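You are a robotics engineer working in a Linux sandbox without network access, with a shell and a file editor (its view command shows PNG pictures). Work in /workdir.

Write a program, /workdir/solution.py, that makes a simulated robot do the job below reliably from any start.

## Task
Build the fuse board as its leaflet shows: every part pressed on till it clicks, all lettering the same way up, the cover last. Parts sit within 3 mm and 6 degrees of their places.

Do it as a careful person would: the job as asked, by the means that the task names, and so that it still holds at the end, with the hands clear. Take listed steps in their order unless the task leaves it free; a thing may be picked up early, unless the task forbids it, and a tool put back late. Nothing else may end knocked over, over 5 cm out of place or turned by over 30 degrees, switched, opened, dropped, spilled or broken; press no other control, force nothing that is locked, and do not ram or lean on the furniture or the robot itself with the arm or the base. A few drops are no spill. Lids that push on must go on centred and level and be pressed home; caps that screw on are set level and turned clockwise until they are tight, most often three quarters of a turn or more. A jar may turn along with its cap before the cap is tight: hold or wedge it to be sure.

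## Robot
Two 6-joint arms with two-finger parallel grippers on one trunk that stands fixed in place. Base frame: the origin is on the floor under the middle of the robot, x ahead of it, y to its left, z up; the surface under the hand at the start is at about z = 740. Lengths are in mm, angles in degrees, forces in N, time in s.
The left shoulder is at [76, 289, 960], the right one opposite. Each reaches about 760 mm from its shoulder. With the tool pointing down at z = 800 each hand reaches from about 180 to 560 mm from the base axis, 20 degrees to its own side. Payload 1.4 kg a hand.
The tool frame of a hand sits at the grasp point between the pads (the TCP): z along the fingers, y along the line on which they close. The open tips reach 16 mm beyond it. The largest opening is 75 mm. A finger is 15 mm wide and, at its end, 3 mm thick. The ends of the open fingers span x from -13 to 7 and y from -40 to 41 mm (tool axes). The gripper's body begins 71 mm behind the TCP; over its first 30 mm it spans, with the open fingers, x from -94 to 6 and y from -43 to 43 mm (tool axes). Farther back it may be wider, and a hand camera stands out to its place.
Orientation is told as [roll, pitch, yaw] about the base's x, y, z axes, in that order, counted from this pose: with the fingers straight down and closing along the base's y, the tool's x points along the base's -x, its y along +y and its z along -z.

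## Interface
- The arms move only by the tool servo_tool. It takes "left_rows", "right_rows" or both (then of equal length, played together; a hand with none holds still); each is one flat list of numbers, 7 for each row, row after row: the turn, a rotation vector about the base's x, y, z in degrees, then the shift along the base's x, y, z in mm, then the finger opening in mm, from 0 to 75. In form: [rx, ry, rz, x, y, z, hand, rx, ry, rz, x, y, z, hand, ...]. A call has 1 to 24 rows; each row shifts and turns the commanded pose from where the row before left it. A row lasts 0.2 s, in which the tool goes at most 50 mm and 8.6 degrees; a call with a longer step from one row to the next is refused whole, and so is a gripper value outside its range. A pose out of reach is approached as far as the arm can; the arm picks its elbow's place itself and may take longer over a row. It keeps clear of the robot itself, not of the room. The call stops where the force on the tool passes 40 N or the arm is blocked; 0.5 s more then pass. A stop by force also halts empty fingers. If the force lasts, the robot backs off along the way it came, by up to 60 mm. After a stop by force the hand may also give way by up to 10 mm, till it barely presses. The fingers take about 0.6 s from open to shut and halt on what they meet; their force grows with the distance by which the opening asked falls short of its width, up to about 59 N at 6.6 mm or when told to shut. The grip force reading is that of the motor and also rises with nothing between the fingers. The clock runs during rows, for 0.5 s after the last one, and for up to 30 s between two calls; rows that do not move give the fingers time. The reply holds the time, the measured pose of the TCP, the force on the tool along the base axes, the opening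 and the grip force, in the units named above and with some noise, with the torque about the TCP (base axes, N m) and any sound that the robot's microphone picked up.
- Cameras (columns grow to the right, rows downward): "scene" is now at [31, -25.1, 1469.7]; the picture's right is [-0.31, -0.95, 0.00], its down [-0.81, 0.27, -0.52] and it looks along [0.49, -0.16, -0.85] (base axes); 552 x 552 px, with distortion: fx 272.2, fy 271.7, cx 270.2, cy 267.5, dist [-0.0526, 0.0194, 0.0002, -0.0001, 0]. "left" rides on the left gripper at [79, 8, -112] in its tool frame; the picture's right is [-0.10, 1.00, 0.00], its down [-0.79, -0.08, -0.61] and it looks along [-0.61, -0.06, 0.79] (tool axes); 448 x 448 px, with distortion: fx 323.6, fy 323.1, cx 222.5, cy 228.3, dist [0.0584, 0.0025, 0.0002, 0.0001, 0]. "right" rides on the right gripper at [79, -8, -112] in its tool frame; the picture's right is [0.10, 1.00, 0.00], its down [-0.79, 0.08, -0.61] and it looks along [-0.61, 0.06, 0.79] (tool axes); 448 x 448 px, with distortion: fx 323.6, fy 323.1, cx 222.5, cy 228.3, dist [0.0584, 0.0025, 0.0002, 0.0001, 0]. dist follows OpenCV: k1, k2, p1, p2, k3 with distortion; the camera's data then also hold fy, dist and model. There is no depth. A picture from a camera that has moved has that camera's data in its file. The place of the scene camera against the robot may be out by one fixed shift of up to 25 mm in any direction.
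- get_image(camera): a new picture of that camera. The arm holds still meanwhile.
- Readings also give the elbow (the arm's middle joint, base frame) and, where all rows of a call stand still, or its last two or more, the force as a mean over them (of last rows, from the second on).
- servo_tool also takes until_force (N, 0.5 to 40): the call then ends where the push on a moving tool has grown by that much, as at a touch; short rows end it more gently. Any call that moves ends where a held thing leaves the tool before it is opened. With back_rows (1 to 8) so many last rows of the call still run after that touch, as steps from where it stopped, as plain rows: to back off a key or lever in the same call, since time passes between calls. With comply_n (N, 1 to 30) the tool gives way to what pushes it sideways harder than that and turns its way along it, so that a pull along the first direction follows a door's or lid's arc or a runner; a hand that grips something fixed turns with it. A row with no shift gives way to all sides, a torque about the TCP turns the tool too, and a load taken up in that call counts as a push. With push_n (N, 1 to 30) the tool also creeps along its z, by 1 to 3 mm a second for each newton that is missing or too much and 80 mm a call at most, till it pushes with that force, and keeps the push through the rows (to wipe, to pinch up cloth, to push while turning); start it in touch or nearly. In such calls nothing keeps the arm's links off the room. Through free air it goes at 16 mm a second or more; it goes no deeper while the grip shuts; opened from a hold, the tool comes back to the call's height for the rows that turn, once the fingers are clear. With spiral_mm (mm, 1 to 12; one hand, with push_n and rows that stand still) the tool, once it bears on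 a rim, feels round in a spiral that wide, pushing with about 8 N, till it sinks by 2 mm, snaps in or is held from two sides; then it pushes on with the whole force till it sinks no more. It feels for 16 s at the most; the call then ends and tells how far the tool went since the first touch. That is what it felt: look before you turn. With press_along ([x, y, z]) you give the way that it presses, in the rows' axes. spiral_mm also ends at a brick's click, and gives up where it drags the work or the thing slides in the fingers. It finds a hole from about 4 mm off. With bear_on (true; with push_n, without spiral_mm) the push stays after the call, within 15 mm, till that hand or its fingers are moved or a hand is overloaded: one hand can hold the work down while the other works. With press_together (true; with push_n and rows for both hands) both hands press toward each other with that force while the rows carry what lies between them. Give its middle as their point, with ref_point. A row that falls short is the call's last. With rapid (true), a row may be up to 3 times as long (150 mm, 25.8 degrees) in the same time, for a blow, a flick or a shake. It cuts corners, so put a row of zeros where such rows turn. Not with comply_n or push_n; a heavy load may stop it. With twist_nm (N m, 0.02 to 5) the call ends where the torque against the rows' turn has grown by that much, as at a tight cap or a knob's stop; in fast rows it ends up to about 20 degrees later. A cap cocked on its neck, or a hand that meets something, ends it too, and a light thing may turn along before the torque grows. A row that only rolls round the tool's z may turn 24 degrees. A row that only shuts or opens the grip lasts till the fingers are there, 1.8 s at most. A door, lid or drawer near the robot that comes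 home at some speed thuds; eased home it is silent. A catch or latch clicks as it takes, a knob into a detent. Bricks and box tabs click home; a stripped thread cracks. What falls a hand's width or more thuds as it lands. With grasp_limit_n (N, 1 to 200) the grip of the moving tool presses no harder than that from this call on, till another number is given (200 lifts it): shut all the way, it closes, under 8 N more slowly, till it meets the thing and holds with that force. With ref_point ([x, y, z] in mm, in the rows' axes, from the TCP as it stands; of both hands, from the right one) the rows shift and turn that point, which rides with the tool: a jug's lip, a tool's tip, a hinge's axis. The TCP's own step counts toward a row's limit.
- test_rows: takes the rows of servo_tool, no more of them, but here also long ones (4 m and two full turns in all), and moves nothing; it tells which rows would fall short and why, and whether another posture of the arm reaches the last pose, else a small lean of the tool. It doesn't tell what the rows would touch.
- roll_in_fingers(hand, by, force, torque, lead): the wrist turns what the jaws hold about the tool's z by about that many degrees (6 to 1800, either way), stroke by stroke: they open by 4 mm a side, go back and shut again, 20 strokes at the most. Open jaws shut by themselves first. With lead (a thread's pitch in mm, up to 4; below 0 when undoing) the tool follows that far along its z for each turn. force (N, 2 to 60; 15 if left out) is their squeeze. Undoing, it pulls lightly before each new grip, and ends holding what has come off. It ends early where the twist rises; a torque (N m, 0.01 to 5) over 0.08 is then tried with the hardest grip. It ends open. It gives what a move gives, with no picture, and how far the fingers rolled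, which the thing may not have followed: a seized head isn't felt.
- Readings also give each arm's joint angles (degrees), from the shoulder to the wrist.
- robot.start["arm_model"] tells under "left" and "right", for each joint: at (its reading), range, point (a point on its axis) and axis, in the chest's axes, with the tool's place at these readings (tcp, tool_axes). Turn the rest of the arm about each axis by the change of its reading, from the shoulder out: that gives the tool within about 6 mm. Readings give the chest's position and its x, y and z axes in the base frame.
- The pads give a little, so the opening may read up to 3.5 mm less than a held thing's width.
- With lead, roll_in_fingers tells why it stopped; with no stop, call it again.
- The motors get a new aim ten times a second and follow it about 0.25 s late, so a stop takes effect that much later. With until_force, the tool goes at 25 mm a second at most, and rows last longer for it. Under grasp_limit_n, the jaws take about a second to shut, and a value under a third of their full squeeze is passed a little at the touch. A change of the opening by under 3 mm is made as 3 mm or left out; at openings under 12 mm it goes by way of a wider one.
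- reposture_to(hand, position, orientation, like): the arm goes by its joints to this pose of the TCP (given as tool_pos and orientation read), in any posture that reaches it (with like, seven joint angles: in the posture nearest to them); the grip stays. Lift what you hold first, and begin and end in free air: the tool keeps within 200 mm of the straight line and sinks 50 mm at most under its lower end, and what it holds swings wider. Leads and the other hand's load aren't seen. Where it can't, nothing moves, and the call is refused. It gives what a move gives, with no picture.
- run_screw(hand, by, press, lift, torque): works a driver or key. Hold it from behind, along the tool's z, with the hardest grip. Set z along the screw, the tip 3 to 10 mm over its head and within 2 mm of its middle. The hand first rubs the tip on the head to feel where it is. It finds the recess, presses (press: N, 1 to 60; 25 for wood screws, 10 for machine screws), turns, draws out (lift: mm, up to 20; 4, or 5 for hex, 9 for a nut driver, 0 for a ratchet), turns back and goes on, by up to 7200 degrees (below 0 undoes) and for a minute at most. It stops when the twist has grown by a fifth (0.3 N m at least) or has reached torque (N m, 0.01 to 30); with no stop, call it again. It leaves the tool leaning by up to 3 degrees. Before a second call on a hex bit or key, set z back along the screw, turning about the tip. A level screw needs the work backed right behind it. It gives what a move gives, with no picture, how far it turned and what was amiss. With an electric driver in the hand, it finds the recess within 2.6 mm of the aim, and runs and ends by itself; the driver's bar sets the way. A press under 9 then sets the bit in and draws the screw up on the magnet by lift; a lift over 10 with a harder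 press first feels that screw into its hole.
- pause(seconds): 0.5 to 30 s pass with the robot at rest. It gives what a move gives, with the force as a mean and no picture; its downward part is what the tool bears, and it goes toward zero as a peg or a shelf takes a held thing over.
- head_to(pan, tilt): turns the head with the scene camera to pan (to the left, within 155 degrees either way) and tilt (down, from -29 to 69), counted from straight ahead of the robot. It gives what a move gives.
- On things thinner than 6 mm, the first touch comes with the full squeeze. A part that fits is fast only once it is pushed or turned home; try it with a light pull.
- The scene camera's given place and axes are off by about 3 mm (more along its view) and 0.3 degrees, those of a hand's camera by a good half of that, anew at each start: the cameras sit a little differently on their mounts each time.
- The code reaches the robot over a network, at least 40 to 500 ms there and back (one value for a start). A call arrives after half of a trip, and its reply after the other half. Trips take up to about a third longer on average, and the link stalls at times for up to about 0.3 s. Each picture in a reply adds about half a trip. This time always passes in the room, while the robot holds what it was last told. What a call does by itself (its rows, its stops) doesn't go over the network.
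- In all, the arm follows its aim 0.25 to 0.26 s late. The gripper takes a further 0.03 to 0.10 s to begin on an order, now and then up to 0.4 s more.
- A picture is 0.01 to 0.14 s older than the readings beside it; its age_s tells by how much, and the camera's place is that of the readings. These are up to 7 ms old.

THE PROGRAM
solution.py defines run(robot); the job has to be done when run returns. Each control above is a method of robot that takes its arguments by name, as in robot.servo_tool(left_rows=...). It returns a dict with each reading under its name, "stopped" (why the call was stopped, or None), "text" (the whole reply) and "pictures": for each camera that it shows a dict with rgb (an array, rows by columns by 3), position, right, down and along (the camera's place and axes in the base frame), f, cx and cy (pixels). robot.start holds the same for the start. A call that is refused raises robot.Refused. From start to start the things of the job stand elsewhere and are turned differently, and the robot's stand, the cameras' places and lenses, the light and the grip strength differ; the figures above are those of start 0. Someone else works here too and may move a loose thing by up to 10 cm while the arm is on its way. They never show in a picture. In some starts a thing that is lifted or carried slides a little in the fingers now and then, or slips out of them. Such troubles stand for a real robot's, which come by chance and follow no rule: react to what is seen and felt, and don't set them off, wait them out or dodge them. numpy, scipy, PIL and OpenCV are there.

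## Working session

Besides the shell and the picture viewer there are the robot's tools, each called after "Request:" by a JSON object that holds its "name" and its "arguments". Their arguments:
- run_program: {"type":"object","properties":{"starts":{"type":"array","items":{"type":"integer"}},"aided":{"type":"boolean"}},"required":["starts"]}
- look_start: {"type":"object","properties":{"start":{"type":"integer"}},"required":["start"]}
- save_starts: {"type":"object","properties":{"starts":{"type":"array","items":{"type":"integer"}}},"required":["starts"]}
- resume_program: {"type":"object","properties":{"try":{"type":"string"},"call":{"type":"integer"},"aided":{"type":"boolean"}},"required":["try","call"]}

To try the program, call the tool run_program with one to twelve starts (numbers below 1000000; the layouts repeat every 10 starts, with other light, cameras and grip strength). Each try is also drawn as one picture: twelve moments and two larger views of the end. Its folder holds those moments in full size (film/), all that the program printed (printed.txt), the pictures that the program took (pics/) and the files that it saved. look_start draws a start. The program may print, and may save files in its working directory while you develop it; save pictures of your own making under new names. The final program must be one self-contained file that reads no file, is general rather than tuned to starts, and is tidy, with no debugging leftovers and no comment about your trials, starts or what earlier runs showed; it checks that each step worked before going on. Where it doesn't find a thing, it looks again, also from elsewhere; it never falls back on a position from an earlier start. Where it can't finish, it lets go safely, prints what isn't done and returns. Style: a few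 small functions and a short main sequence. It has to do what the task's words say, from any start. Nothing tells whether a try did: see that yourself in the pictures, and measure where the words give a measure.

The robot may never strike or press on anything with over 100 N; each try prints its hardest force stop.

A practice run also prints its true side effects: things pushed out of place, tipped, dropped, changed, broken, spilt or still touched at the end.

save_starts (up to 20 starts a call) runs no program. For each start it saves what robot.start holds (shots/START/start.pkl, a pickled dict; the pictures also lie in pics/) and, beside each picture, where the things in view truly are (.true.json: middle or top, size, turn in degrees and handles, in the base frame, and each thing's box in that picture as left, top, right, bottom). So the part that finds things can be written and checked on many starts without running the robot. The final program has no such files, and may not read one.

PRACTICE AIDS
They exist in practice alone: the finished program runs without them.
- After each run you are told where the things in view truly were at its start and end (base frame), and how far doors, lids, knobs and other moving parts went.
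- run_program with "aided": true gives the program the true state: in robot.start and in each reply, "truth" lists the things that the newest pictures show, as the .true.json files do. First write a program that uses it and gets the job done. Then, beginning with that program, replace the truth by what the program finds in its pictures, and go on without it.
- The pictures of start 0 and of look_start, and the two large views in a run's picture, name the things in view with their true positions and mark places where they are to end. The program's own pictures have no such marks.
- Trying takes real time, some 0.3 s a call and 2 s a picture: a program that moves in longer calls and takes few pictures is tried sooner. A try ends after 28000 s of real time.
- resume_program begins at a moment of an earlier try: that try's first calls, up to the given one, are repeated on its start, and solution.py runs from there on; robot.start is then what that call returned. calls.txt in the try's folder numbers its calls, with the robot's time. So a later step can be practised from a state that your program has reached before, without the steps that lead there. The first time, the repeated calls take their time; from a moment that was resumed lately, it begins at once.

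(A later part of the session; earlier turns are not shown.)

```bash
cd /workdir; cat src/d_find.py src/d_plan.py
```

```text
from c_vision import *
# ---------------------------------------------------------------- finding things by their colours

MIDDLE = np.array([400, -170])
MARKER = Shape(box(25, 25, 25, 'white'), 30)


class Paint:
    """For each colour, how much more each pixel of a view looks like it than like the bare table."""

    def __init__(self, view):
        tints = cv2.GaussianBlur(view.tints, (0, 0), .6)
        light, green, warm = cv2.split(tints)
        plain = tints[view.free & (light > 3.8) & (abs(green - .1) < .04) & (abs(warm) < .2)]
        if len(plain) < 1000:
            raise Trouble('the table is not in view')
        tints -= np.float32([np.percentile(plain[:, 0], 75), *np.median(plain[:, 1:], 0)])
        maps = []
        for tint in np.float32(TINTS):
            darker, hue = tint[0] - tints[..., 0], tint[1:]
            share = np.clip(tints[..., 1:] @ hue / (hue @ hue + 1e-6), .55, 1.3)
            off = (tints[..., 1:] - share[..., None] * hue) / (np.float32((.025, .06)) + .1 * norm(hue))
            maps.append(bell(norm(off, axis=-1), 1) * bell(np.maximum(darker / 1.1, -darker / max(.35, 2 * norm(hue))), 1))
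        self.view, self.table = view, maps[0] > .25
        self.maps = (np.array(maps) - maps[0]) * view.free
        self.maps[0] = (np.minimum(3 * maps[0], 1.5) - .5) * view.free
        self.taken, self.shaded = np.zeros(self.table.shape, np.uint8), tints[..., 0] < -.9
        self.lit = np.uint8((maps[0] > .6) & (tints[..., 0] > -.4))

    def top(self):
        """The pixels within the table's outline."""
        lit = np.argwhere(cv2.morphologyEx(self.lit, cv2.MORPH_OPEN, np.ones((5, 5))))[:, ::-1]
        spots = self.view.spots(lit, TABLE)
        near = norm(spots - MIDDLE, axis=1) < 700
        near &= spots[:, 0] > np.percentile(spots[near, 0], 2) - 10
        return cv2.fillConvexPoly(np.zeros_like(self.lit), cv2.convexHull(np.int32(lit[near])), 1)

    def claim(self, shape, T):
        """Takes the pixels of a thing that is known out of the search."""
        for corners in self.view.project(T, shape.corners):
            cv2.fillConvexPoly(self.taken, cv2.convexHull(np.int32(corners.round())), 1)
        self.maps[:, self.taken > 0] = 0

    def slide(self, shape, T, span, fine, evenness=.4):
        """The best score and pose of a shape that is shifted over the table by up to `span`."""
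        view = self.view
        outline = view.project(T, shape.rim)
        low, high = outline.min(0), outline.max(0)
        pitch = max(1, np.sqrt(np.prod(high - low)) / fine)
        ring = 1 + fine // 14
        grid = np.stack(np.meshgrid(*(np.arange(a - ring * pitch, b + ring * pitch, pitch) for a, b in zip(low, high))), -1)
        depth, colour, _ = shape.cast(inv(view.T) @ T, view.rays(grid.reshape(-1, 2)))
        inside = np.isfinite(depth)
        around = cv2.dilate(np.uint8(inside).reshape(grid.shape[:2]), np.ones((2 * ring + 1,) * 2)).ravel() > inside
        colour, used = colour * inside, inside | around
        weight = np.where(inside, (np.bincount(colour)[colour] + 8.0) ** -evenness, 0)
        weight = (.7 * weight / (weight.sum() + 1e-9) + .3 * around / (around.sum() + 1))[used]
        middle, ticks = apply(T, shape.mid), np.linspace(-span, span, 2 * int(np.ceil(span * fine / shape.size)) + 1)
        shifts = np.stack(np.meshgrid(ticks, ticks, [0]), -1).reshape(-1, 3)
        slides = view.project(pose(middle), shifts) - view.project(pose(), middle)
        places = np.int32(grid.reshape(-1, 2)[used].round())[:, None] + np.int32(slides.round())
        columns, rows = (np.clip(places[..., k], 0, view.size[k] - 1) for k in (0, 1))
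        scores = weight @ self.maps.take((colour[used, None] * view.size[1] + rows) * view.size[0] + columns)
        return scores.max(), pose(shifts[scores.argmax()]) @ T

    def search(self, kind, spot, span):
        """Scores and poses of a kind near a spot: for each face it may rest on and each yaw that does well."""
        found, spots = [], np.tile(spot, (len(kind.yaws), 1))
        for rest in kind.rests:
            tries = [self.slide(kind.shape, T, span, 14) for T in kind.shape.resting(rest, spots, kind.yaws)]
            scores = np.array([score for score, _ in tries])
            tops = np.flatnonzero((scores >= np.roll(scores, 1)) & (scores >= np.roll(scores, -1)))
            found += [tries[k] for k in tops[np.argsort(-scores[tops])[:2]]]
        return found

    def polish(self, shape, T):
        middle = apply(T, shape.mid)
        turned = (nudged(T, np.r_[0, 0, 0, 0, 0, turn], middle) for turn in (-8, -4, 0, 4, 8))
        return ranked(self.slide(shape, U, shape.size / 12, 30) for U in turned)[0]


def find(paint, kind):
    """The score and pose of a big thing in the head camera's picture."""
    spots = spread(np.array([170, -640]), np.array([850, 330]), 150)
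    found = [fit for spot in spots for fit in paint.search(kind, spot, 80)]
    found = [paint.polish(kind.shape, T) for _, T in ranked(found)[:6]]
    return paint.polish(kind.shape, ranked(found)[0][1])


def blobs(paint):
    """Spots on the table where the head camera's picture shows something small, the likeliest first."""
    loose = np.float32(~paint.table & (paint.taken == 0)) * paint.top()
    likely = cv2.GaussianBlur(paint.maps[1:].max(0) * loose, (0, 0), 3) - cv2.GaussianBlur(loose, (0, 0), 16)
    rows, columns = np.nonzero((likely >= cv2.dilate(likely, np.ones((9, 9)))) & (likely > .12))
    spots = paint.view.spots(np.column_stack([columns, rows]), TABLE + 25)
    outside = np.maximum(norm(spots - MIDDLE, axis=1) - 480, spots[:, 1] - 200).clip(0)
    return [spot for _, spot in ranked(zip(likely[rows, columns] - outside / 200, spots)) if norm(spot - MIDDLE) < 600]


def judge(paint, kind, guess, span):
    """The score by edges and colours, the pose and the kind of a thing near a guess."""
    edges, T = match(paint.view, kind.shape, guess, span)
    fallen = kind in BREAKERS and T[2, 2] < .5
    return (edges + paint.slide(kind.shape, T, 0, 80, .85)[0]) / 2 - .08 * fallen, T, kind


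def identify(paint, kinds, spot, span, known=()):
    """The score, pose and kind of the thing that a hand's camera shows near a spot, other than the known ones."""
    found = [(*paint.polish(kind.shape, T), kind) for kind in kinds for _, T in ranked(paint.search(kind, spot, span))[:3]]
    found = ranked(fit for fit in found if all(norm(Thing(fit[2], fit[1]).spot - other.spot) > 22 for other in known))
    fits = [judge(paint, kind, Guess(T, pose(apply(T, kind.shape.mid)), (10, 10, 7, 2.5, 2.5, 4)), 8)
            for rough, T, kind in found if rough > found[0][0] - .2]
    return ranked(fits + [(0, None, None)])[0]
from b_model import *
# ---------------------------------------------------------------- planning

CELL, MAP_START, MAP_SIZE = 4.0, np.array([-200.0, -1000.0]), (300, 500)
OFF, BARE, CLUTTER = range(3)
SIDES = ('right', 'left')
LOOK_FROM = 75
MOVE_COST = 6
OUTWARD = np.array([0, 12, -20, 8, 0, 0])


def cells(points):
    index = np.clip((points[..., :2] - MAP_START) / CELL + .5, 0, np.array(MAP_SIZE) - 1).astype(int)
    return index[..., 0], index[..., 1]


def disc(radius):
    return cv2.getStructuringElement(cv2.MORPH_ELLIPSE, (2 * int(radius / CELL) + 1,) * 2)


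class Ground:
    """How high the things on the table stand, and how much bare table there is around each spot."""

    def __init__(self, things=(), floor=np.full(MAP_SIZE, OFF)):
        tops = np.float32(floor == CLUTTER) * 70
        for corners in sorted((c for t in things for c in apply(t.T, t.shape.corners)), key=lambda c: c[:, 2].max()):
            outline = cv2.convexHull(np.int32(np.column_stack(cells(corners)[::-1])))
            cv2.fillConvexPoly(tops, outline, float(corners[:, 2].max() - TABLE + 6))
        self.room = cv2.distanceTransform(np.uint8((floor == BARE) & (tops == 0)), cv2.DIST_L2, 5) * CELL
        self.tops = {margin: cv2.dilate(tops, disc(margin)) + TABLE for margin in (0, 4, 16)}

    def clearance(self, points, margin):
        return (points[..., 2] - self.tops[margin][cells(points)]).min(-1)


def lifted(side, T, height):
    """Tool poses on the way straight up from T, leaning outward as far as the reach calls for."""
    across = np.cross(unit((T[:3, 3] - SHOULDER[side]) * (1, 1, 0)), (0, 0, 1))
    shares = np.linspace(0, 1, int(height / 25) + 2)
    ways = np.array([[nudged(T, k * np.r_[0, 0, height, lean * across], T[:3, 3]) for k in shares] for lean in range(0, 60, 6)])
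    return ways[np.minimum(leeway(side, ways).min(1), min(3, leeway(side, T) - 1)).argmax()]


def route(side, start, goal, points, ground):
    """Joint angles that lead up, across and down, with the given points of the tool clear of the ground."""
    floors = [apply(T, points)[:, 2].min() for T in (start, goal)]
    least = min(2, leeway(side, start) - 1, leeway(side, goal) - 1)
    for level, bow in itertools.product(np.arange(min(floors), TABLE + 300, 15), (0, 1)):
        up, down = (joints_for(side, lifted(side, T, max(0, level - floor))) for T, floor in zip((start, goal), floors))
        if np.isfinite(up).all() and np.isfinite(down).all():
            shares = np.linspace(0, 1, 3 * int(max(abs(down[-1] - up[-1]) / (4, 4, 4, 7, 7, 8))) + 4)[:, None]
            across = up[-1] + shares * (down[-1] - up[-1]) + bow * np.sin(np.pi * shares) * OUTWARD
            tools = np.array([tool_at(side, q) for q in across])
            if ground.clearance(apply(tools, points), 16).min() > 12 and leeway(side, tools).min() > least:
                return np.vstack([up[1:], across[::3], down[::-1]])
    raise Trouble(f'the {side} arm finds no clear way')


def viewpoints(point, distance, ground):
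    """Arms and tool poses from which a hand's camera sees a point, the handiest first."""
    turns = np.array(list(itertools.product(range(0, 360, 15), range(-40, 41, 10), range(-40, 41, 10))))
    tools = np.tile(pose(point), (len(turns), 1, 1))
    tools[:, :3, :3] = Rotation.from_euler('ZYX', turns, degrees=True).as_matrix() @ DOWN
    tools = tools @ pose((15, 0, -distance))
    steep = unit(apply(tools, CAMERA[None])[:, 0] - point)[:, 2]
    clear = ground.clearance(apply(tools, hand_points(75)), 16) > 20
    free = np.array([leeway(side, tools) for side in SIDES])
    far = np.array([[norm(point - SHOULDER[side])] for side in SIDES])
    costs = np.where(clear & (free > 4), 15 * (1 - steep) + np.maximum(0, 1 - free / 35) ** 2 * 3 + far / 150, np.inf)
    order = np.argsort(costs, None)[:np.isfinite(costs).sum()]
    return [(SIDES[k // len(tools)], tools[k % len(tools)]) for k in order]


def grasp_costs(kind, poses, ground):
    """How awkward each grasp is, by pose, arm and grasp; inf where it can't be done."""
    grasps = np.array([g.T for g in kind.grasps])
    points = np.array([g.points for g in kind.grasps])
    lean = np.degrees(np.arccos(np.clip(-poses[:, 2, :3] @ grasps[:, :3, 2].T, -1, 1)))
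    costs = np.full((len(poses), 2, len(grasps)), np.inf)
    p, g = np.nonzero(lean < 61)
    tools = poses[p] @ grasps[g]
    for arm, side in enumerate(SIDES):
        free = np.minimum(leeway(side, tools), leeway(side, backed(tools, LOOK_FROM)) + 1)
        costs[p, arm, g] = np.where(free > 4, (lean[p, g] / 35) ** 2 + np.maximum(0, 1 - free / 20) ** 2 * 5, np.inf)
    p, g = np.nonzero(np.isfinite(costs).any(1))
    for part in np.array_split(np.arange(len(p)), len(p) // 4000 + 1):
        hand = apply(poses[p[part]], points[g[part]])
        hand[:, -len(BODY):, 2] -= 8
        way = (poses[p[part], :3, :3] @ grasps[g[part], :3, 2:3]).transpose(0, 2, 1)
        hand = np.concatenate([hand - k * way for k in (0, 35, LOOK_FROM)], 1)
        cost = np.select([ground.clearance(hand, margin) > 0 for margin in (16, 4, 0)], (0, 6, 13), np.inf)
        costs[p[part], :, g[part]] += cost[:, None]
    return costs + [g.cost for g in kind.grasps]


def sight_costs(kind, poses, ground):
    """How badly the hand's camera sees the thing on the way to each grasp: from too low, or past something."""
    middles = apply(poses, kind.shape.mid[None])
    ways = apply(poses, np.array([apply(backed(g.T, LOOK_FROM), CAMERA) for g in kind.grasps])) - middles
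    lines = np.stack([np.float32(middles + share * ways) for share in (.1, .18, .27, .4)], 2)
    hidden = 6 * (ground.clearance(lines, 4) < 0) + 3 * (ground.clearance(lines, 16) < 0)
    return (hidden + (6 * np.maximum(0, .7 - unit(ways)[..., 2])) ** 2)[:, None]


def places(kind, ground, rests, count=1500):
    """Random free places to put a thing down, and a cost for how cramped each is."""
    rng = np.random.default_rng(0)
    poses = np.vstack([kind.shape.resting(rest, rng.uniform((220, -560), (560, 200), (20 * count, 2)),
                                          rng.uniform(0, 360, 20 * count)) for rest in rests])
    poses = rng.permutation(poses[ground.room[cells(poses[:, :3, :3] @ kind.shape.mid + poses[:, :3, 3])] > 20])
    room = ground.room[cells(apply(poses, kind.shape.rim))].min(1)
    return poses[room > 14][:count], np.maximum(0, (45 - room[room > 14][:count]) / 14) ** 2


def fit_cost(kind, grasp, seat):
    """How well a grasp suits pressing the part on: upright, clear of its neighbour, the camera over the board."""
    inward = grasp.T[:2, 0] @ seat[:2] < 0
    if abs(grasp.angle) > 23 or grasp.axis != ('x' if kind in BARS else 'y') or grasp.points[:, 2].min() < 10.5:
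        return np.inf
    if kind in (FAULT, *BREAKERS):
        fingers = apply(grasp.T, finger_points(45))
        edges = np.linspace(fingers[:, :-1], fingers[:, 1:], 8)
        if (edges[edges[..., 2] < 67, 0] < kind.shape.bounds[0, 0] + 3).any():
            return np.inf
    return (grasp.angle / 12) ** 2 + (not inward)


Move = namedtuple('Move', 'cost thing side grasp goal final')


def plan(thing, ground, goals, goal_costs):
    """The first move of the cheapest way to one of the goals, by way of places on the table if need be."""
    kind, poses, ends = thing.kind, goals, goal_costs
    start = (grasp_costs(kind, thing.T[None], ground) + sight_costs(kind, thing.T[None], ground))[0]
    if (start + ends).min() > MOVE_COST + start.min() + ends.min():
        spots, cramped = places(kind, ground, kind.rests)
        cramped = cramped + norm(spots[:, :2, 3] - thing.spot, axis=1) / 400 + MOVE_COST
        poses, stops = np.vstack([goals, spots]), grasp_costs(kind, spots, ground)
        takes = stops + sight_costs(kind, spots, ground)
        for _ in range(3):
            onward = (takes + ends.min(0)).min((1, 2)) + cramped
            ends = np.concatenate([goal_costs, stops + onward[:, None, None]])
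    end, arm, grasp = np.unravel_index((start + ends).argmin(), ends.shape)
    return Move((start + ends).min(), thing, SIDES[arm], kind.grasps[grasp], poses[end], end < len(goals))


def plan_fit(thing, ground, board, seat):
    kind = thing.kind
    goals = np.array([board.T @ pose(seat, rot(0, 0, turn)) for turn in ((0, 180) if kind is COVER else (0,))])
    return plan(thing, ground, goals, grasp_costs(kind, goals, Ground()) + [fit_cost(kind, g, np.array(seat)) for g in kind.grasps])


def plan_aside(thing, ground):
    """A move that takes a thing out of another's way."""
    goals, cramped = places(thing.kind, ground, thing.kind.rests[:1])
    costs = cramped + abs(norm(goals[:, :2, 3] - thing.spot, axis=1) - 150) / 30
    return plan(thing, ground, goals, grasp_costs(thing.kind, goals, ground) + costs[:, None, None])._replace(final=False)


def unhandy(poses):
    """How badly the back lies for the right arm, which does best with the rail across its reach."""
    out = poses[..., :2, 3] - SHOULDER['right'][:2]
    askew = np.degrees(np.arcsin(np.clip((unit(out) * poses[..., :2, 0]).sum(-1), -1, 1)))
    return ((norm(out, axis=-1) - 410) / 35) ** 2 + (askew / 11) ** 2


def plan_back(board, ground):
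    """A move that brings the back to a handier place, or None if it lies well enough."""
    goals, cramped = places(BACK, ground, BACK.rests, 5000)
    turn = np.degrees(np.arccos(np.clip(goals[:, :2, 0] @ board.T[:2, 0], -1, 1)))
    costs = unhandy(goals) + cramped + norm(goals[:, :2, 3] - board.spot, axis=1) / 50 + turn / 90
    costs = grasp_costs(BACK, goals, ground) + grasp_costs(BACK, board.T[None], ground) + costs[:, None, None]
    if not costs.size or costs.min() + 3 > unhandy(board.T):
        return None
    goal, arm, grasp = np.unravel_index(costs.argmin(), costs.shape)
    return Move(costs.min(), board, SIDES[arm], BACK.grasps[grasp], goals[goal], False)
```

```bash
cd /workdir; cat src/e_arm.py src/f_bench.py
```

```text
from c_vision import *
from d_plan import *
# ---------------------------------------------------------------- moving an arm

PARK = {'left': pose((240, 450, 1000), rot(0, 0, 30) @ DOWN), 'right': pose((240, -450, 1000), rot(0, 0, -30) @ DOWN)}
STIFFNESS = np.radians([80e3, 83e3, 76e3, 10e3, 10e3, 10e3])
FRICTION, FRICTION_BY_REACH = np.array([.38, .25, 1.1, 1.03, 1.13, .84]), np.array([0, .0036, 0, 0, 0, 0])


class Arm:
    """An arm with soft joints. Each joint is aimed past its goal by the lag that its friction causes."""

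    def __init__(self, robot, side):
        self.robot, self.side, self.opening, self.held = robot, side, 75.0, None
        self.bias, self.friction, self.moves = np.array([0, -.3, 0, -.1, 0, 0]), FRICTION, 0
        self.note(robot.start)
        self.reset()

    def note(self, reply):
        turn = Rotation.from_euler('xyz', reply[self.side + '_orientation'], degrees=True)
        self.T = pose(reply[self.side + '_tool_pos'], turn.as_matrix() @ DOWN)
        self.q, self.width = joints_for(self.side, self.T), reply[self.side + '_width']
        self.reply = reply

    def reset(self):
        """Makes the commanded pose known by sending the arm to where it is."""
        self.aim = self.q
        self.note(self.robot.reposture_to(hand=self.side, position=list(self.reply[self.side + '_tool_pos']),
                                          orientation=list(self.reply[self.side + '_orientation'])))

    def send(self, aims):
        """Runs the command through the given joint angles, and returns what was heard and told."""
        rows, told, aims = [], '', np.clip(aims, LOW + .5, HIGH - .5)
        for A, B in itertools.pairwise(tool_at(self.side, q) for q in [self.aim, *aims]):
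            count = int(max(np.divide(apart(A, B), (48, 8.3)))) + 1
            rows += [[*rotvec(B[:3, :3] @ A[:3, :3].T) / count, *(B - A)[:3, 3] / count, self.opening]] * count
        for first in range(0, len(rows), 24):
            self.note(self.robot.servo_tool(**{self.side + '_rows': np.ravel(rows[first:first + 24]).tolist()}))
            told += self.reply['text']
            if self.reply['stopped']:
                self.aim = self.q
                raise Trouble(f'the {self.side} arm stopped: {self.reply["stopped"]}')
            if 'out of reach' in told:
                self.reset()
                raise Trouble(f'the {self.side} arm fell short')
        self.aim = aims[-1]
        return told

    def torque_shift(self, q, force, point):
        """How far to aim the joints past their angles to push with a force at a point."""
        frames = np.array(chain(self.side, q)[:6])
        axes = np.einsum('ijk,ik->ij', frames[:, :3, :3], AXES) * SENSE[self.side][:, None]
        return np.cross(axes, point - frames[:, :3, 3]) @ force / STIFFNESS

    def lag(self, q, way):
        """How far the joints trail their aims when they turn the given ways."""
        tool = tool_at(self.side, q)
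        reach = norm((backed(tool, 100)[:3, 3] - SHOULDER[self.side])[:2])
        lag = self.bias + way * (self.friction + reach * FRICTION_BY_REACH)
        if self.held:
            thing, T = self.held
            lag += self.torque_shift(q, thing.kind.weight * UP, apply(tool @ T, thing.shape.mid))
        return lag

    def follow(self, path, free=True):
        """Moves the joints along a path; in free air the lags are learnt from where they end."""
        at, aim, aims, way, run = self.q, self.aim, [], np.zeros(6), np.zeros(6)
        for q in path:
            moving = abs(q - at) > .06
            turning = moving & (np.sign(q - at) != way)
            way, run = np.where(moving, np.sign(q - at), way), run * ~turning + abs(q - at) * moving
            if not aims:
                aims.append(np.where(turning, at + self.lag(at, .8 * way), aim))
            at, aim = np.where(moving, q, at), np.where(moving, q + self.lag(q, way), aim)
            aims.append(aim)
        told = self.send(aims + [aim])
        if free:
            self.moves += 1
            miss = np.clip(at - self.q, -1, 1) * np.minimum(1, run) * max(.15, 1 / (self.moves + 2))
            self.bias, self.friction = self.bias + miss, self.friction + miss * way / 3
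        return told

    def straight(self, T, step):
        count = int(max(np.divide(apart(self.T, T), (step, step / 3)))) + 1
        path = joints_for(self.side, np.array([between(self.T, T, k / count) for k in range(1, count + 1)]))
        if not ((LOW < path) & (path < HIGH)).all():
            raise Trouble(f'the {self.side} arm does not reach there')
        return path

    def line(self, T, step=10, free=True):
        return self.follow(self.straight(T, step), free)

    def travel(self, T, ground):
        """Goes to a pose by the lowest way that clears the things on the table."""
        points = hand_points(self.opening)
        if self.held:
            points = np.vstack([points, apply(self.held[1], self.held[0].shape.rim)])
        self.follow(route(self.side, self.T, T, points, ground))

    def grip(self, opening):
        self.opening = opening
        return self.send([self.aim] * 2)

    def relax(self):
        """Stops pushing, and stays."""
        return self.send([self.q + self.lag(self.q, 0)])

    def look(self):
        return View(self.robot.get_image(camera=self.side)['pictures'][self.side], self.T, self.width)
from d_find import *
from e_arm import *
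# ---------------------------------------------------------------- keeping track of the table

SPOTS = MAP_START + CELL * np.stack(np.indices(MAP_SIZE), -1)


class Bench:
    """The robot, and what it knows of the things on the table."""

    def __init__(self, robot):
        self.robot, self.arms = robot, {side: Arm(robot, side) for side in SIDES}
        self.back, self.steps, self.things, self.troubles = BACK, list(STEPS), [], Counter()
        self.floor, self.shift, self.sightings, self.pan = np.full(MAP_SIZE, OFF), np.zeros(3), [], -15

    @property
    def board(self):
        return next(t for t in self.things if t.kind is self.back)

    def missing(self):
        return Counter([LEAFLET, self.back, *(kind for kind, _ in self.steps)]) - Counter(t.kind for t in self.things)

    def add(self, kind):
        """Makes the part of the next step one with the board."""
        board = self.board
        self.back = Kind('board', board.shape.boxes + shifted(kind.shape.boxes, self.steps.pop(0)[1]), 3)
        self.things = [Thing(self.back, board.T) if t is board else t for t in self.things]

    def ground(self, *without):
        return Ground([t for t in self.things if t not in without], self.floor)

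    def park(self, *sides):
        for arm in (self.arms[side] for side in sides):
            if apart(arm.T, PARK[arm.side])[0] > 40:
                arm.travel(PARK[arm.side], self.ground())

    def arm(self, side):
        """An arm to work with; the other one is taken out of its way."""
        self.park(*set(SIDES) - {side})
        return self.arms[side]

    def overview(self):
        self.park(*SIDES)
        self.robot.head_to(pan=self.pan, tilt=55)
        view = View(self.robot.get_image(camera='scene')['pictures']['scene'])
        view.T[:3, 3] += self.shift
        return Paint(view)

    def track(self, paint):
        """Follows the known things in a picture from the head, and returns those that it does not show."""
        lost = []
        for thing in self.things:
            score, T = paint.slide(thing.shape, thing.T, 24, 30)
            if score > (.2 if thing.kind in BARS else .4):
                thing.T = T
                paint.claim(thing.shape, T)
            else:
                lost.append(thing)
        return lost

    def chart(self, paint):
        """Maps the table's top, and the clutter on it that no known thing explains."""
        top = paint.top()
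        odd = top * ~paint.table * ~paint.shaded * (1 - cv2.dilate(paint.taken, np.ones((7, 7))))
        kinds = top + cv2.morphologyEx(odd, cv2.MORPH_OPEN, np.ones((4, 4)))
        self.floor = paint.view.at(kinds, paint.view.project(pose((0, 0, TABLE)), np.pad(SPOTS, ((0, 0), (0, 0), (0, 1)))))

    def calibrate(self, paint, thing):
        """Shifts the head camera so that it sees things where the hands' cameras do."""
        eye = paint.view.T[:3, 3]
        eye -= self.shift
        score, T = paint.slide(thing.shape, thing.T, 40, 30)
        if score > .5:
            ray = unit(apply(T, thing.shape.mid) - eye)
            self.sightings.append((np.eye(3) - np.outer(ray, ray), thing.middle - eye))
            self.shift = np.linalg.solve(sum(across for across, _ in self.sightings) + .2 * np.eye(3),
                                         sum(across @ way for across, way in self.sightings))
        eye += self.shift

    def inspect(self, spot, kinds, distance):
        """What a hand's camera makes out at a spot, from a second side if need be; None if nothing."""
        ground = self.ground()
        views = viewpoints(np.r_[spot, TABLE + 25], distance, ground)
        for side, tool in views[:1] + [v for v in views if apart(v[1], views[0][1])[1] > 60][:1]:
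            arm = self.arm(side)
            arm.travel(tool, ground)
            score, T, kind = identify(Paint(arm.look()), kinds, spot, 35, [t for t in self.things if t.kind in SMALL])
            if score > (.37 if kind in BARS else .42):
                return Thing(kind, kind.shape.settled(T))

    def search(self, paint, lost):
        """Finds what is missing: the head's picture tells where to look, a hand's camera what lies there."""
        for kind in [kind for kind in self.missing() if kind not in SMALL]:
            score, T = find(paint, kind)
            if score < .45:
                raise Trouble(f'the {kind.name} is not in view')
            self.things.append(Thing(kind, T))
            if kind is not LEAFLET:
                self.chart(paint)
                self.calibrate(paint, self.inspect(self.things[-1].spot, [kind], 170) or self.things[-1])
                self.things[-1].T = T = paint.slide(kind.shape, T, 30, 30)[1]
            paint.claim(kind.shape, T)
        self.chart(paint)
        for _ in range(sum(self.missing().values()) + 4):
            spots = blobs(paint) or [lost.pop().spot for _ in lost[:1]]
            if not self.missing() or not spots:
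                break
            thing = self.inspect(spots[0], SMALL, 110)
            if thing:
                self.calibrate(paint, thing)
                self.things.append(thing)
                paint.claim(thing.shape, paint.slide(thing.shape, thing.T, 20, 30)[1])
            if not thing or norm(thing.spot - spots[0]) > 35:
                paint.claim(MARKER, pose((*spots[0], TABLE + 25)))

    def survey(self):
        """Brings the knowledge of the table up to date."""
        paint = self.overview()
        lost = self.track(paint)
        self.things = [t for t in self.things if t not in lost]
        if self.missing():
            self.search(paint, [t for t in lost if t.kind in SMALL])
            paint = self.overview()
            self.track(paint)
        self.chart(paint)
```

```bash
cd /workdir; cat src/g_task.py src/h_fit.py src/i_main.py; cat dev/hooks.py dev/truth.py dev/lg.sh build.py
```

```text
from f_bench import *
# ---------------------------------------------------------------- picking up and putting down

HALF_TURN = pose(R=rot(0, 0, 180))


def plumbed(T, resting, way):
    """A seen pose, shifted so that a way toward it that is read off the picture is not thrown by the hand's tilt."""
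    return pose(np.cross(np.cross(T[:3, :3] @ resting[2, :3], UP), way)) @ T


def locate(arm, view, thing, T):
    """The pose of a thing as the hand's camera shows it; the search widens if it is not close to the guess."""
    others, fits = [(arm.held[0].shape, arm.T @ arm.held[1])] if arm.held else [], []
    for doubt, span in ((4, 1.2), 10), ((10, 2.5), 40):
        fits.append(match(view, thing.shape, Guess(T, pose(arm.T[:3, 3]), np.repeat(doubt, 3)), span, others))
        if fits[-1][0] > .5:
            break
    score, T = ranked(fits)[0]
    if score < .25:
        raise Trouble(f'the {thing.kind.name} is not where it should be')
    return T


def recognise(bench, arm, thing):
    """The pose of the thing before the hand; what is known of it is put right if it is not as expected."""
    paint, others = Paint(arm.look()), [t for t in bench.things if t is not thing]
    score, T, kind = judge(paint, thing.kind, Guess(thing.T, pose(arm.T[:3, 3]), (10, 10, 10, 2.5, 2.5, 4)), 40)
    afresh = identify(paint, SMALL if kind in SMALL else [kind], thing.spot, 25, others)
    score, T, kind = ranked([(score + .06, T, kind), afresh])[0]
    if score > .4:
        if kind in (*BARS, COVER) and apart(T, thing.T)[1] > 90:
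            T = T @ HALF_TURN
        if kind is thing.kind and max(np.divide(apart(T, thing.T), (30, 14))) < 1:
            return T
        others.append(Thing(kind, kind.shape.settled(T)))
    bench.things = others
    raise Trouble(f'the {thing.kind.name} is not as expected')


def gauge(arm, view, doubt=(4, 2, 4, .7, 4, .7), span=16, others=()):
    """Measures how the thing sits between the fingers."""
    thing, T = arm.held
    score, T = match(view, thing.shape, Guess(arm.T @ T, arm.T, doubt), span, others)
    if score > .25:
        arm.held = thing, inv(arm.T) @ T


def pick(bench, thing, side, grasp):
    arm = bench.arm(side)
    arm.opening = grasp.opening
    arm.travel(backed(thing.T @ grasp.T, LOOK_FROM), bench.ground())
    T = recognise(bench, arm, thing)
    T = plumbed(T, thing.T, (T @ grasp.T - arm.T)[:3, 3])
    arm.line(backed(T @ grasp.T, 28))
    T = locate(arm, arm.look(), thing, T)
    T = plumbed(T, thing.T, (T @ grasp.T - arm.T)[:3, 3])
    arm.line(T @ grasp.T, 5, free=False)
    miss = inv(arm.T) @ T @ grasp.T
    arm.grip(0)
    if abs(arm.width - grasp.width + 1) > 3.5:
        raise Trouble(f'the grip on the {thing.kind.name} failed')
    bench.things.remove(thing)
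    arm.held = thing, pose(miss[:3, 3] * (1, 0, 1), rot(0, rotvec(miss[:3, :3])[1], 0)) @ inv(grasp.T)
    arm.follow(joints_for(side, lifted(side, arm.T, 30)))
    gauge(arm, arm.look())
    return arm


def let_go(arm, opening):
    arm.relax()
    arm.grip(min(75, opening))
    arm.held = None
    arm.line(backed(arm.T, 35), free=False)


def put_down(bench, arm, goal):
    thing, held = arm.held
    tool = goal @ inv(held)
    arm.travel(raised(tool, 25), bench.ground())
    for depth in range(4, 45, 8):
        arm.line(raised(tool, -depth), 7, free=False)
        if arm.T[2, 3] > tool[2, 3] - depth + 5:
            break
    thing.T = thing.shape.settled(arm.T @ held)
    bench.things.append(thing)
    let_go(arm, arm.width + 14)
from g_task import *
# ---------------------------------------------------------------- fitting a part

# Ways into a seat: shift along the board's x, y, z; lean about its x, y; push along its x, y, z. The part comes down
# leaning and beside its place, slides till its low edge meets the seat's wall, and straightens.
BAR_WAY = [(-2.5, 2.5, 13, 12, 3, 0, 0, 0), (-2.5, 2.5, 6, 12, 3, 0, 0, 0), (.6, -.3, 5, 12, 3, .6, -.6, -.5),
           (.5, -.4, 1.5, 3, 0, .4, -.4, -2), (0, 0, 1.5, 0, 0, 0, 0, -4)]
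HOOK = [(0, .5, 3.5, 5, 1, -.7, 1, -.4), (0, .3, 1.5, 0, .5, -.7, .8, -2), (0, 0, 1.5, 0, 0, -.7, 0, -5)]
MAIN_WAY = [(3, -2.5, 24, 5, 0, 0, 0, 0), (3, -2.5, 10, 5, 1, 0, 0, 0), (0, -2.5, 4.5, 5, 1, 0, 0, 0), *HOOK]
MODULE_WAY = [(6, 0, 24, 0, 1.5, 0, 0, 0), (0, 0, 23, 0, 1.5, -.5, 0, 0), (0, -2.5, 10, 5, 1.5, -.5, 0, 0),
              (0, -2.5, 4.5, 5, 1, -.5, 0, 0), *HOOK]
COVER_WAY = [(2, -3, 31, 5, 1.5, 0, 0, 0), (2, -3, 16, 5, 1.5, 0, 0, -.5), (-.6, .6, 15, 5, 1.5, -1.5, 1.5, -1),
             (-.5, .5, 11, 0, 0, -1, 1, -2), (0, 0, 1.5, 0, 0, 0, 0, -4)]
WAYS = {NEUTRAL: BAR_WAY, EARTH: BAR_WAY, MAIN: MAIN_WAY, COVER: COVER_WAY}


class Fit:
    """The way of a held part into its seat on the board."""

    def __init__(self, bench, arm, goal):
        self.arm, self.board, self.kind = arm, bench.board, arm.held[0].kind
        self.seat, self.T = inv(self.board.T) @ goal, self.board.T
        self.way = np.array(WAYS.get(self.kind, MODULE_WAY), float)

    def tool(self, x, y, z, *lean):
        """The tool's pose with the part shifted from its seat, and leaning."""
        part = nudged(self.seat, (0, 0, 0, *lean, 0), self.seat[:3, 3] + 45 * UP * (self.kind is COVER))
        return pose(self.T[:3, :2] @ (x, y) + z * UP) @ self.T @ part @ inv(self.arm.held[1])

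    def look(self):
        """Finds board and part anew; returns the part's shift and turn from its seat in the board's axes."""
        view = self.arm.look()
        T = locate(self.arm, view, self.board, self.T)
        gauge(self.arm, view, (1.5, .7, 1.5, .7, 1.5, .7), 8, [(self.board.shape, T)])
        part = inv(T) @ self.arm.T @ self.arm.held[1]
        off = np.r_[(part - self.seat)[:3, 3], rotvec(part[:3, :3] @ self.seat[:3, :3].T)]
        self.T = plumbed(T, np.eye(4), -T[:3, :3] @ off[:3])
        return off

    def pushing(self, q, force):
        point = self.tool(0, 0, 0, 0, 0) if self.kind is COVER else self.T @ self.seat
        return q + self.arm.torque_shift(q, self.board.T[:3, :3] @ force, point[:3, 3])

    def slide(self, way):
        steps = [step for a, b in itertools.pairwise(way) for step in np.linspace(a, b, 5)[1:]]
        return self.arm.follow([self.pushing(joints_for(self.arm.side, self.tool(*s[:5])), s[5:]) for s in steps], False)

    def press(self):
        """Pushes harder and harder; tells whether the part clicked."""
        q = self.arm.q
        return any('snap' in self.arm.follow([self.pushing(q, (*self.way[-1, 5:7], -force))], False) for force in range(9, 36, 3))


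def insert(bench, arm, goal):
    fit, ground = Fit(bench, arm, goal), bench.ground()
    start = fit.way[0, :5]
    above = start + (0, 0, max(10, 8 - ground.clearance(apply(goal, arm.held[0].shape.rim), 16) - start[2]), 0, 0)
    arm.travel(fit.tool(*above), ground)
    fit.look()
    arm.line(fit.tool(*above))
    for attempt in range(4):
        arm.line(fit.tool(*start))
        fit.look()
        told = fit.slide(fit.way)
        if 'snap' in told or fit.look()[2] < 3.5 and fit.press():
            break
        arm.relax()
        arm.line(raised(arm.T, start[2] - 5), 5, False)
    else:
        raise Trouble(f'the {fit.kind.name} does not click')
    bench.add(fit.kind)
    let_go(arm, arm.width + (7 if fit.kind in BARS else 12))
from h_fit import *
# ---------------------------------------------------------------- the job

PATIENCE = 4


def next_move(bench, kind, seat):
    """The best move toward fitting a part of this kind; if none can be taken, one that makes room."""
    parts = [t for t in bench.things if t.kind is kind]
    moves = [plan_fit(t, bench.ground(t), bench.board, seat) for t in parts]
    if not any(np.isfinite(m.cost) for m in moves):
        beside = [t for t in bench.things if t.kind in SMALL and any(0 < norm(t.spot - p.spot) < 150 for p in parts)]
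        moves = [plan_aside(t, bench.ground(t)) for t in beside
                 if any(np.isfinite(plan_fit(p, bench.ground(p, t), bench.board, seat).cost) for p in parts)]
    moves = [m for m in moves if np.isfinite(m.cost)]
    if not moves:
        raise Trouble(f'no way is found to take the {kind.name}')
    return min(moves, key=lambda m: m.cost)


def work(bench):
    """Looks at the table and makes one move."""
    bench.survey()
    kind, seat = bench.steps[0]
    if bench.missing()[kind] or bench.missing()[bench.back]:
        raise Trouble('not found: ' + ', '.join(k.name for k in bench.missing()))
    move = bench.back is BACK and plan_back(bench.board, bench.ground(bench.board)) or next_move(bench, kind, seat)
    try:
        arm = pick(bench, move.thing, move.side, move.grasp)
        (insert if move.final else put_down)(bench, arm, move.goal)
    except Trouble:
        move.thing.kind.shun(move.grasp)
        raise


def recover(bench):
    """Puts what is still held back where it came from, and frees the hands."""
    for arm in bench.arms.values():
        if arm.held and arm.width > 2:
            put_down(bench, arm, arm.held[0].T)
        elif arm.opening == 0:
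            let_go(arm, arm.width + 14)


def attempt(action, bench):
    """Does something; a trouble is told and counted against the step that is due."""
    try:
        recover(bench)
        action(bench)
        return True
    except Trouble as trouble:
        print(trouble)
        bench.troubles[len(bench.steps)] += 1


def run(robot):
    bench = Bench(robot)
    while bench.steps and bench.troubles[len(bench.steps)] < PATIENCE:
        attempt(work, bench)
    any(attempt(lambda bench: bench.park(*SIDES), bench) for _ in range(3))
    print('Not fitted: ' + ', '.join(kind.name for kind, _ in bench.steps) if bench.steps else 'The fuse board is built.')
import pickle,time,traceback
LOG=open('log.txt','w');REC=[];STATE=dict(calls=0,truth=[],t=0,pic=0,nth=-1)
def log(*a): print('%3d %4.0f'%(STATE['calls'],STATE['t']),*a,file=LOG,flush=True)
SEEN={}
def moved(truth):
    held=[a.held[0].kind for a in STATE.get('arms',{}).values() if a.held]+STATE.get('last',[])
    for o in truth:
        old=SEEN.setdefault(o['name'],[]);new=np.r_[o['centre'],o['yaw'],o['tilt']];n=2 if o['name'][:7] in('black l','green l') else 1
        if o['name'] not in KIND: continue
        d=[norm((p-new)[:3]) for p in old]
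        if len(old)<n and (not d or min(d)>12): old.append(new);continue
        k=int(np.argmin(d))
        if d[k]>3.5:
            if KIND[o['name']] not in held and KIND[o['name']] not in STATE.get('built',[]): log('   ** moved',o['name'],old[k],'->',new)
            old[k]=new
class Spy:
    def __init__(s,robot): s.r=robot;s.start=robot.start;s.Refused=robot.Refused
    def __getattr__(s,name):
        f=getattr(s.r,name)
        def call(**k):
            r=f(**k);STATE['calls']+=1;STATE['t']=r.get('time',STATE['t'])
            if r.get('truth'): moved(r['truth'])
            if name=='get_image': STATE['truth']=r.get('truth',[]);STATE['nth']+=1;STATE['pic']=(STATE['calls'],k['camera'],STATE['nth'])
            heard=[l[:300] for l in r['text'].split('\n') if l.strip() and not l.startswith(('time:','left_','right_','chest','head pan','truth','stops so far','left joints allow','right joints allow'))] if name!='get_image' else []
            if heard or r.get('stopped'): log('   !!',name,heard,r.get('stopped'))
            return r
        return call
def kname(shape):
    for k in (BACK,COVER,LEAFLET,*SMALL):
        if k.shape is shape: return k.name
    return 'board%d'%len(shape.boxes)
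def truth_near(p,r=45):
    return ['%s %s y%d t%d z%s'%(o['name'][:11],o['centre'][:2],o['yaw'],o['tilt'],o['foot_top_z'][0]) for o in STATE['truth'] if norm(np.array(o['centre'][:2])-p[:2])<r]
def truth_board():
    B=[o for o in STATE['truth'] if o['name']=='fuse board back']
    if not B: return ''
    B=B[0];R=rot(0,0,B['yaw']);out=['back %s y%d t%d'%(B['centre'][:2],B['yaw'],B['tilt'])]
    for o in STATE['truth']:
        d=(np.array(o['centre'])-B['centre'])@R
        if o is not B and abs(d[0])<115 and abs(d[1])<85: out.append('%s(%.1f,%.1f,%.0f y%d t%d)'%(o['name'][:5],d[0],d[1],o['foot_top_z'][0]-740,(o['yaw']-B['yaw']+180)%360-180,o['tilt']))
    return ' '.join(out)
def wrap(owner,name,before=None,after=None):
    f=owner[name] if isinstance(owner,dict) else getattr(owner,name)
    def g(*a,**k):
        if before: before(*a,**k)
        r=f(*a,**k)
        if after: after(r,*a,**k)
        return r
    if isinstance(owner,dict): owner[name]=g
    else: setattr(owner,name,g)
G=globals()
def a_look(r,arm): r.tool,r.width,r.pic=arm.T,arm.width,STATE['pic']
wrap(Arm,'look',after=a_look)
QUIET=[0]
def a_match(r,view,shape,guess,span,others=()):
    if QUIET[0]: return
    d=inv(guess.frame)@r[1]@inv(guess.T)@guess.frame
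    log('    match',kname(shape),'%.2f'%r[0],six(d),'pic',view.pic[0])
    REC.append(dict(pic=view.pic,nth=view.pic[2],tool=view.tool,width=view.width,shape=kname(shape),guess=guess.T,frame=guess.frame,doubt=guess.certainty**-.5,span=span,T=r[1],score=r[0],others=[(kname(s),T) for s,T in others],truth=STATE['truth']))
wrap(G,'match',after=a_match)
def b_id(*a,**k): QUIET[0]=1
def a_id(r,paint,kinds,spot,span,known=()):
    QUIET[0]=0;view=paint.view
    if r[2] is None: return log('    identify nothing',spot,truth_near(spot))
    t=Thing(r[2],r[1]);log('    identify',r[2].name,'%.2f'%r[0],t.middle,'off',t.spot-spot,'yaw %d up %.2f'%(yaw_of(r[1]),r[1][2,2]),truth_near(t.spot,30),'pic',view.pic[0])
    REC.append(dict(pic=view.pic,nth=view.pic[2],tool=view.tool,width=view.width,shape=kname(r[2].shape),T=r[1],score=r[0],others=[],truth=STATE['truth']))
wrap(G,'identify',b_id,a_id)
wrap(G,'judge',after=lambda r,p,k,g,s:QUIET[0] or log('    expected %.2f'%r[0]))
def a_track(r,bench,paint):
    log('  track lost',[t.kind.name for t in r],'shift',bench.shift,truth_board())
wrap(Bench,'track',after=a_track)
wrap(G,'pick',lambda b,t,s,g:log('PICK',t.kind.name,t.spot,s,g.axis,g.angle,'lean %.0f'%np.degrees(np.arccos(-(t.T@g.T)[2,2].clip(-1,1)))),lambda r,b,t,s,g:log('  held w %.1f'%r.width,six(r.held[1]@g.T)))
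wrap(G,'put_down',lambda b,a,g:log('PUT',g[:3,3],'yaw %d'%yaw_of(g)))
wrap(G,'let_go',lambda a,o:log('  let_go',a.T[:3,3],a.reply[a.side+'_ft_force']))
wrap(G,'insert',lambda b,a,g:snap(b,(a.side,g)) or log('INSERT',a.held[0].kind.name,'q',joints_for(a.side,g@inv(a.held[1]))),lambda r,*a:log('  ->',r))
wrap(Fit,'look',after=lambda r,f,*a:log('   off',r,truth_board().split(' ',1)[-1][:22],truth_board()[-30:]))
def a_follow(r,arm,path,free=True):
    if VERBOSE: log('      follow %d'%len(path),int(free),arm.side[0],arm.held[0].kind.name[:5] if arm.held else '-','err',(arm.T-tool_at(arm.side,path[-1]))[:3,3],np.array2string(arm.q-path[-1],precision=2),'F',arm.reply[arm.side+'_ft_force'])
    if free: FOL.append((arm.side,arm.held[0].kind.name if arm.held else '',arm.q,path[-1],arm.bias,arm.friction))
FOL=[]
wrap(Arm,'follow',after=a_follow)
VERBOSE=1
import glob,os
def names():
    N={k:v for k,v in G.items() if isinstance(v,(Kind,type)) and k[0]!='_' and (not isinstance(v,type) or v.__module__==Kind.__module__)}
    N.update({k+'.shape':v.shape for k,v in list(N.items()) if isinstance(v,Kind)});N['Bench']=_Bench
    return N
def snap(bench,stage):
    ids={id(v):k for k,v in names().items()};ids[id(bench.robot)]='robot'
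    class P(pickle.Pickler):
        def persistent_id(s,o): return ids.get(id(o))
    os.makedirs('snaps',exist_ok=True)
    with open('snaps/%d_%.1f.pkl'%(STATE['calls'],STATE['t']),'wb') as f: P(f).dump((bench,stage,STATE['calls']))
def unsnap(robot):
    run,call=open('/workdir/dev/resume.txt').read().split();f=glob.glob(f'/workdir/runs/{run}*/snaps/{call}_*.pkl')[0];N=names();N['robot']=robot
    class U(pickle.Unpickler):
        def persistent_load(s,k): return N[k]
    bench,stage,STATE['calls']=U(open(f,'rb')).load();STATE['t']=robot.start['time'];log('resumed',f,bench.arms['right'].T[:3,3]-robot.start['right_tool_pos'])
    if stage:
        real=G['recover']
        def first(b): G['recover']=real;G['insert'](b,b.arms[stage[0]],stage[1])
        G['recover']=first
    return bench
_Bench=Bench
def Bench(robot):
    b=unsnap(robot) if robot.start['time']>0 else _Bench(robot);STATE['arms']=b.arms;return b
wrap(G,'pick',lambda b,t,s,g:STATE.update(last=[t.kind],built=[k for k,_ in STEPS[:len(STEPS)-len(b.steps)] if k not in [k for k,_ in b.steps]]))
wrap(G,'work',lambda b:snap(b,None))
def print(*a,_p=print,**k):
    if 'file' not in k: _p('%3d %4.0f TROUBLE'%(STATE['calls'],STATE['t']),*a,file=LOG,flush=True)
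    _p(*a,**k)
_run=run
def run(robot):
    t0=time.process_time()
    try: _run(Spy(robot))
    except SystemExit: pass
    except Exception:
        log(traceback.format_exc());print(traceback.format_exc()[-400:])
    finally:
        pickle.dump(REC,open('rec.pkl','wb'));pickle.dump(FOL,open('fol.pkl','wb'));print('calls',STATE['calls'],'t',STATE['t'],'cpu %.0f'%(time.process_time()-t0))
from b_model import *
KIND={'fuse board back':BACK,'fuse board cover':COVER,'blue neutral bar':NEUTRAL,'green earth bar':EARTH,'main isolator':MAIN,'fault current breaker':FAULT,'yellow lever breaker':B25,'blue lever breaker':B20,'black lever breaker':B16,'green lever breaker':B6,'fuse board leaflet':LEAFLET}
np.set_printoptions(precision=1,suppress=True,linewidth=170)
def true_pose(k,o):
    rest=np.eye(3);yaw=o['yaw']
    if o['tilt']>60:
        if k in(NEUTRAL,EARTH):rest=rot(90,0,0)
        else:rest=rot(0,-90,0);yaw+=180
    return k.shape.resting(rest,np.array([o['centre'][:2]]),[yaw])[0]
def true_things(truth):
    return [Thing(KIND[o['name']],true_pose(KIND[o['name']],o)) for o in truth if o['name'] in KIND]
def yaw_of(T): return np.degrees(np.arctan2(T[1,0],T[0,0]))
def six(T): return np.r_[T[:3,3],rotvec(T[:3,:3])]
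#!/bin/bash
# lg.sh run from to [v]
f=$(ls -d /workdir/runs/$1*|head -1)/log.txt
if [ -z "$4" ]; then awk -v a=$2 -v b=$3 '$1>=a && $1<=b' $f | grep -v "follow\|match\|stops so far: .'\]\|expected 0" | sed 's/track lost \(\[[^]]*\]\).*back \(\[[^]]*\] y[-0-9]*\).*/track lost \1 \2/; s/  */ /g' | cut -c1-150
else awk -v a=$2 -v b=$3 '$1>=a && $1<=b' $f | sed 's/track lost \(\[[^]]*\]\).*back \(\[[^]]*\] y[-0-9]*\).*/track lost \1 \2/; s/  */ /g' | cut -c1-150; fi
"""build.py [tail files...]: joins src/*.py (and dev tails) into solution.py"""
import glob,re,sys
parts=[]
for f in sorted(glob.glob('/workdir/src/?_*.py')):
    s=re.sub(r'^from [a-z]_\w+ import \*\n','',open(f).read(),flags=re.M)
    parts.append(s.strip('\n'))
for f in sys.argv[1:]: parts.append(re.sub(r'^from [a-z]_\w+ import \*\n','',open(f).read(),flags=re.M).strip('\n'))
open('/workdir/solution.py','w').write('\n\n\n'.join(parts)+'\n')
compile(open('/workdir/solution.py').read(),'solution.py','exec')
print('built',sum(p.count('\n')+3 for p in parts),'lines')
```

```bash
cd /workdir; ls runs/036_start21/snaps | sort -n | tail -12; grep -n "cover" runs/036_start21/log.txt | grep "PICK\|INSERT\|TROUBLE\|PUT" | head -20; cat dev/rec.py; cat dev/x2.py
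```

```text
464_963.2.pkl
482_994.7.pkl
501_1035.0.pkl
514_1059.0.pkl
531_1088.6.pkl
542_1106.5.pkl
612_1222.4.pkl
623_1239.3.pkl
694_1362.9.pkl
705_1379.4.pkl
776_1496.7.pkl
787_1514.0.pkl
621:534 1094 PICK cover [ 366.2 -461.8] right y 0.0 lean 0
632:542 1106 INSERT cover q [ 23.1  35.   96.   48.7  89.9 -67. ]
710:606 1207 TROUBLE the cover does not click
718:615 1227 PICK cover [ 366.8 -468.6] right y 22.5 lean 23
729:623 1239 INSERT cover q [ 13.   28.4 106.6  40.   67.5 -76. ]
809:687 1346 TROUBLE the cover does not click
818:697 1368 PICK cover [ 367. -469.] right y 0.0 lean 0
829:705 1379 INSERT cover q [ 23.5  33.8  98.1  48.2  89.7 -66.5]
907:769 1480 TROUBLE the cover does not click
916:779 1502 PICK cover [ 367.8 -478. ] right y -22.5 lean 23
927:787 1514 INSERT cover q [  0.2  31.  110.6  38.4  67.6  90.4]
969:814 1558 TROUBLE the cover does not click
976:820 1574 TROUBLE Not fitted: cover
from show import *
from d_find import *
from PIL import Image
def load(run):
    d=glob.glob(f'/workdir/runs/{run}*')[0];R=pickle.load(open(d+'/rec.pkl','rb'))
    for r in R:r['dir']=d
    return R
def board_shape(n):
    boxes=BACK.shape.boxes
    for kind,seat in STEPS:
        if len(boxes)>=n:break
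        boxes=boxes+shifted(kind.shape.boxes,seat)
    return Shape(boxes,3)
_S={}
def shape_of(name):
    if name not in _S: _S[name]=board_shape(int(name[5:])) if name.startswith('board') else [k for k in (BACK,COVER,LEAFLET,*SMALL) if k.name==name][0].shape
    return _S[name]
def view(r):
    calls=[int(l.split()[0]) for l in open(r['dir']+'/calls.txt') if 'get_image' in l]
    files=sorted([f[:-5] for f in glob.glob(r['dir']+'/pics/*.json') if '/000_' not in f and 'true' not in f],key=lambda f:int(f.split('/')[-1].split('_')[0]))
    f=files[calls.index(r['pic'][0]-('/021' in r['dir']))-len(calls)];p=json.load(open(f+'.json'));p['rgb']=np.array(Image.open(f+'.png').convert('RGB'))
    return View(p,r['tool'],r['width'])
def at(R,n): return [r for r in R if r['pic'][0]==n]
def shown(r,k=3,crop=480,T=None,plain=False):
    v=view(r);items=[(shape_of(r['shape']),r['T'] if T is None else T)]+[(shape_of(s),U,(0,255,255)) for s,U in r['others']]
    if plain:
        c=v.project(items[0][1],items[0][0].mid);return draw(v,[],k,crop,at=c,text='%d'%r['pic'][0])
    return draw(v,items,k,crop,'%d %s %.2f'%(r['pic'][0],r['shape'],r['score']),mask=True,at=v.project(items[0][1],items[0][0].mid))
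def raw(run,call):
    d=glob.glob(f'/workdir/runs/{run}*')[0];return view(dict(dir=d,pic=(call,),tool=None,width=75))
if __name__=='__main__':
    R=load(sys.argv[1]);k=float(sys.argv[2]);ims=[]
    for a in sys.argv[3:]:
        r=at(R,abs(int(a)))[-1];ims.append(shown(r,k,plain=a[0]=='-'))
    sheet(ims,3)
WAYS=dict(
 A=[(6,0,24,0,1.5,0,0,0),(0,0,23,0,1.5,-.5,0,0),(0,-2.5,9,5,1.5,-.5,0,0),(0,-2.5,4,5,1,-.5,0,-.5),(0,.5,3.5,5,1,-.5,2,-.7),(0,0,1.5,0,0,-.5,1.5,-2),(0,0,1.5,0,0,0,0,-3)],
 B=[(6,0,24,0,1.5,0,0,0),(0,0,23,0,1.5,-.5,0,0),(0,-2.5,9,5,1.5,-.5,0,0),(0,-2.5,4.5,5,1,-.5,0,0),(0,.5,3.5,5,1,-.5,1,-.3),(0,0,1.5,0,0,-.5,1,-1.5),(0,0,1.5,0,0,0,0,-3)])
def slide(self,way):
    steps=[step for a,b in itertools.pairwise(way) for step in np.linspace(a,b,4)[1:]]
    point=(self.T@self.seat)[:3,3]
    return self.arm.follow([joints_for(self.arm.side,self.tool(*s[:5]))+self.arm.torque_shift(self.board.T[:3,:3]@s[5:],point) for s in steps],0)
def insert(bench,arm,goal):
    global VERBOSE
    VERBOSE=0
    fit, ground = Fit(bench, arm, goal), bench.ground()
    start=np.array(WAYS['A'][0][:5],float)
    above = start + (0, 0, max(10, 8 - ground.clearance(apply(goal, arm.held[0].shape.rim), 16) - start[2]), 0, 0)
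    arm.travel(fit.tool(*above), ground)
    fit.look()
    arm.line(fit.tool(*above))
    np.set_printoptions(precision=2)
    x=7
    way=np.array([(x,-2.5,12,5,0,0,0,0),(x,-2.5,4.5,5,0,0,0,0),(x,.5,3.5,5,0,0,1,-.3),(x,0,0,0,0,0,1,-2),(x,0,0,0,0,0,0,-4)],float)
    arm.line(fit.tool(x+2,0,24,0,0));fit.look();arm.line(fit.tool(*way[0][:5]));o=fit.look()
    slide(fit,way);o=fit.look();print(o)
    for goal in (3.6,2.8,2.1,1.4):
        arm.relax();arm.line(fit.tool(o[0],0,2.5,0,0),learn=0);o=fit.look();print('up',o)
        for k in range(30):
            if o[0]<goal: break
            before=arm.T;arm.send([arm.aim+(.08,0,0,0,0,0)])
            if apart(before,arm.T)[0]>.4:o=fit.look()
        ok=fit.press();print(goal,o,ok,fit.look(),truth_board()[-30:])
        arm.relax();o=fit.look()
        if ok: break
    print('relaxed',fit.look())
    held=arm.held;arm.grip(56);print('open',truth_board()[-30:])
    v=arm.look();T=locate(arm,v,fit.board,fit.T);s,U=match(v,held[0].shape,Guess(T@fit.seat,T@fit.seat,(3,1,1,1,1,1)),8,[(fit.board.shape,T)])
    print(s,six(inv(T@fit.seat)@U),truth_board()[-30:])
    arm.held=None;arm.line(backed(arm.T,35))
    raise SystemExit
```

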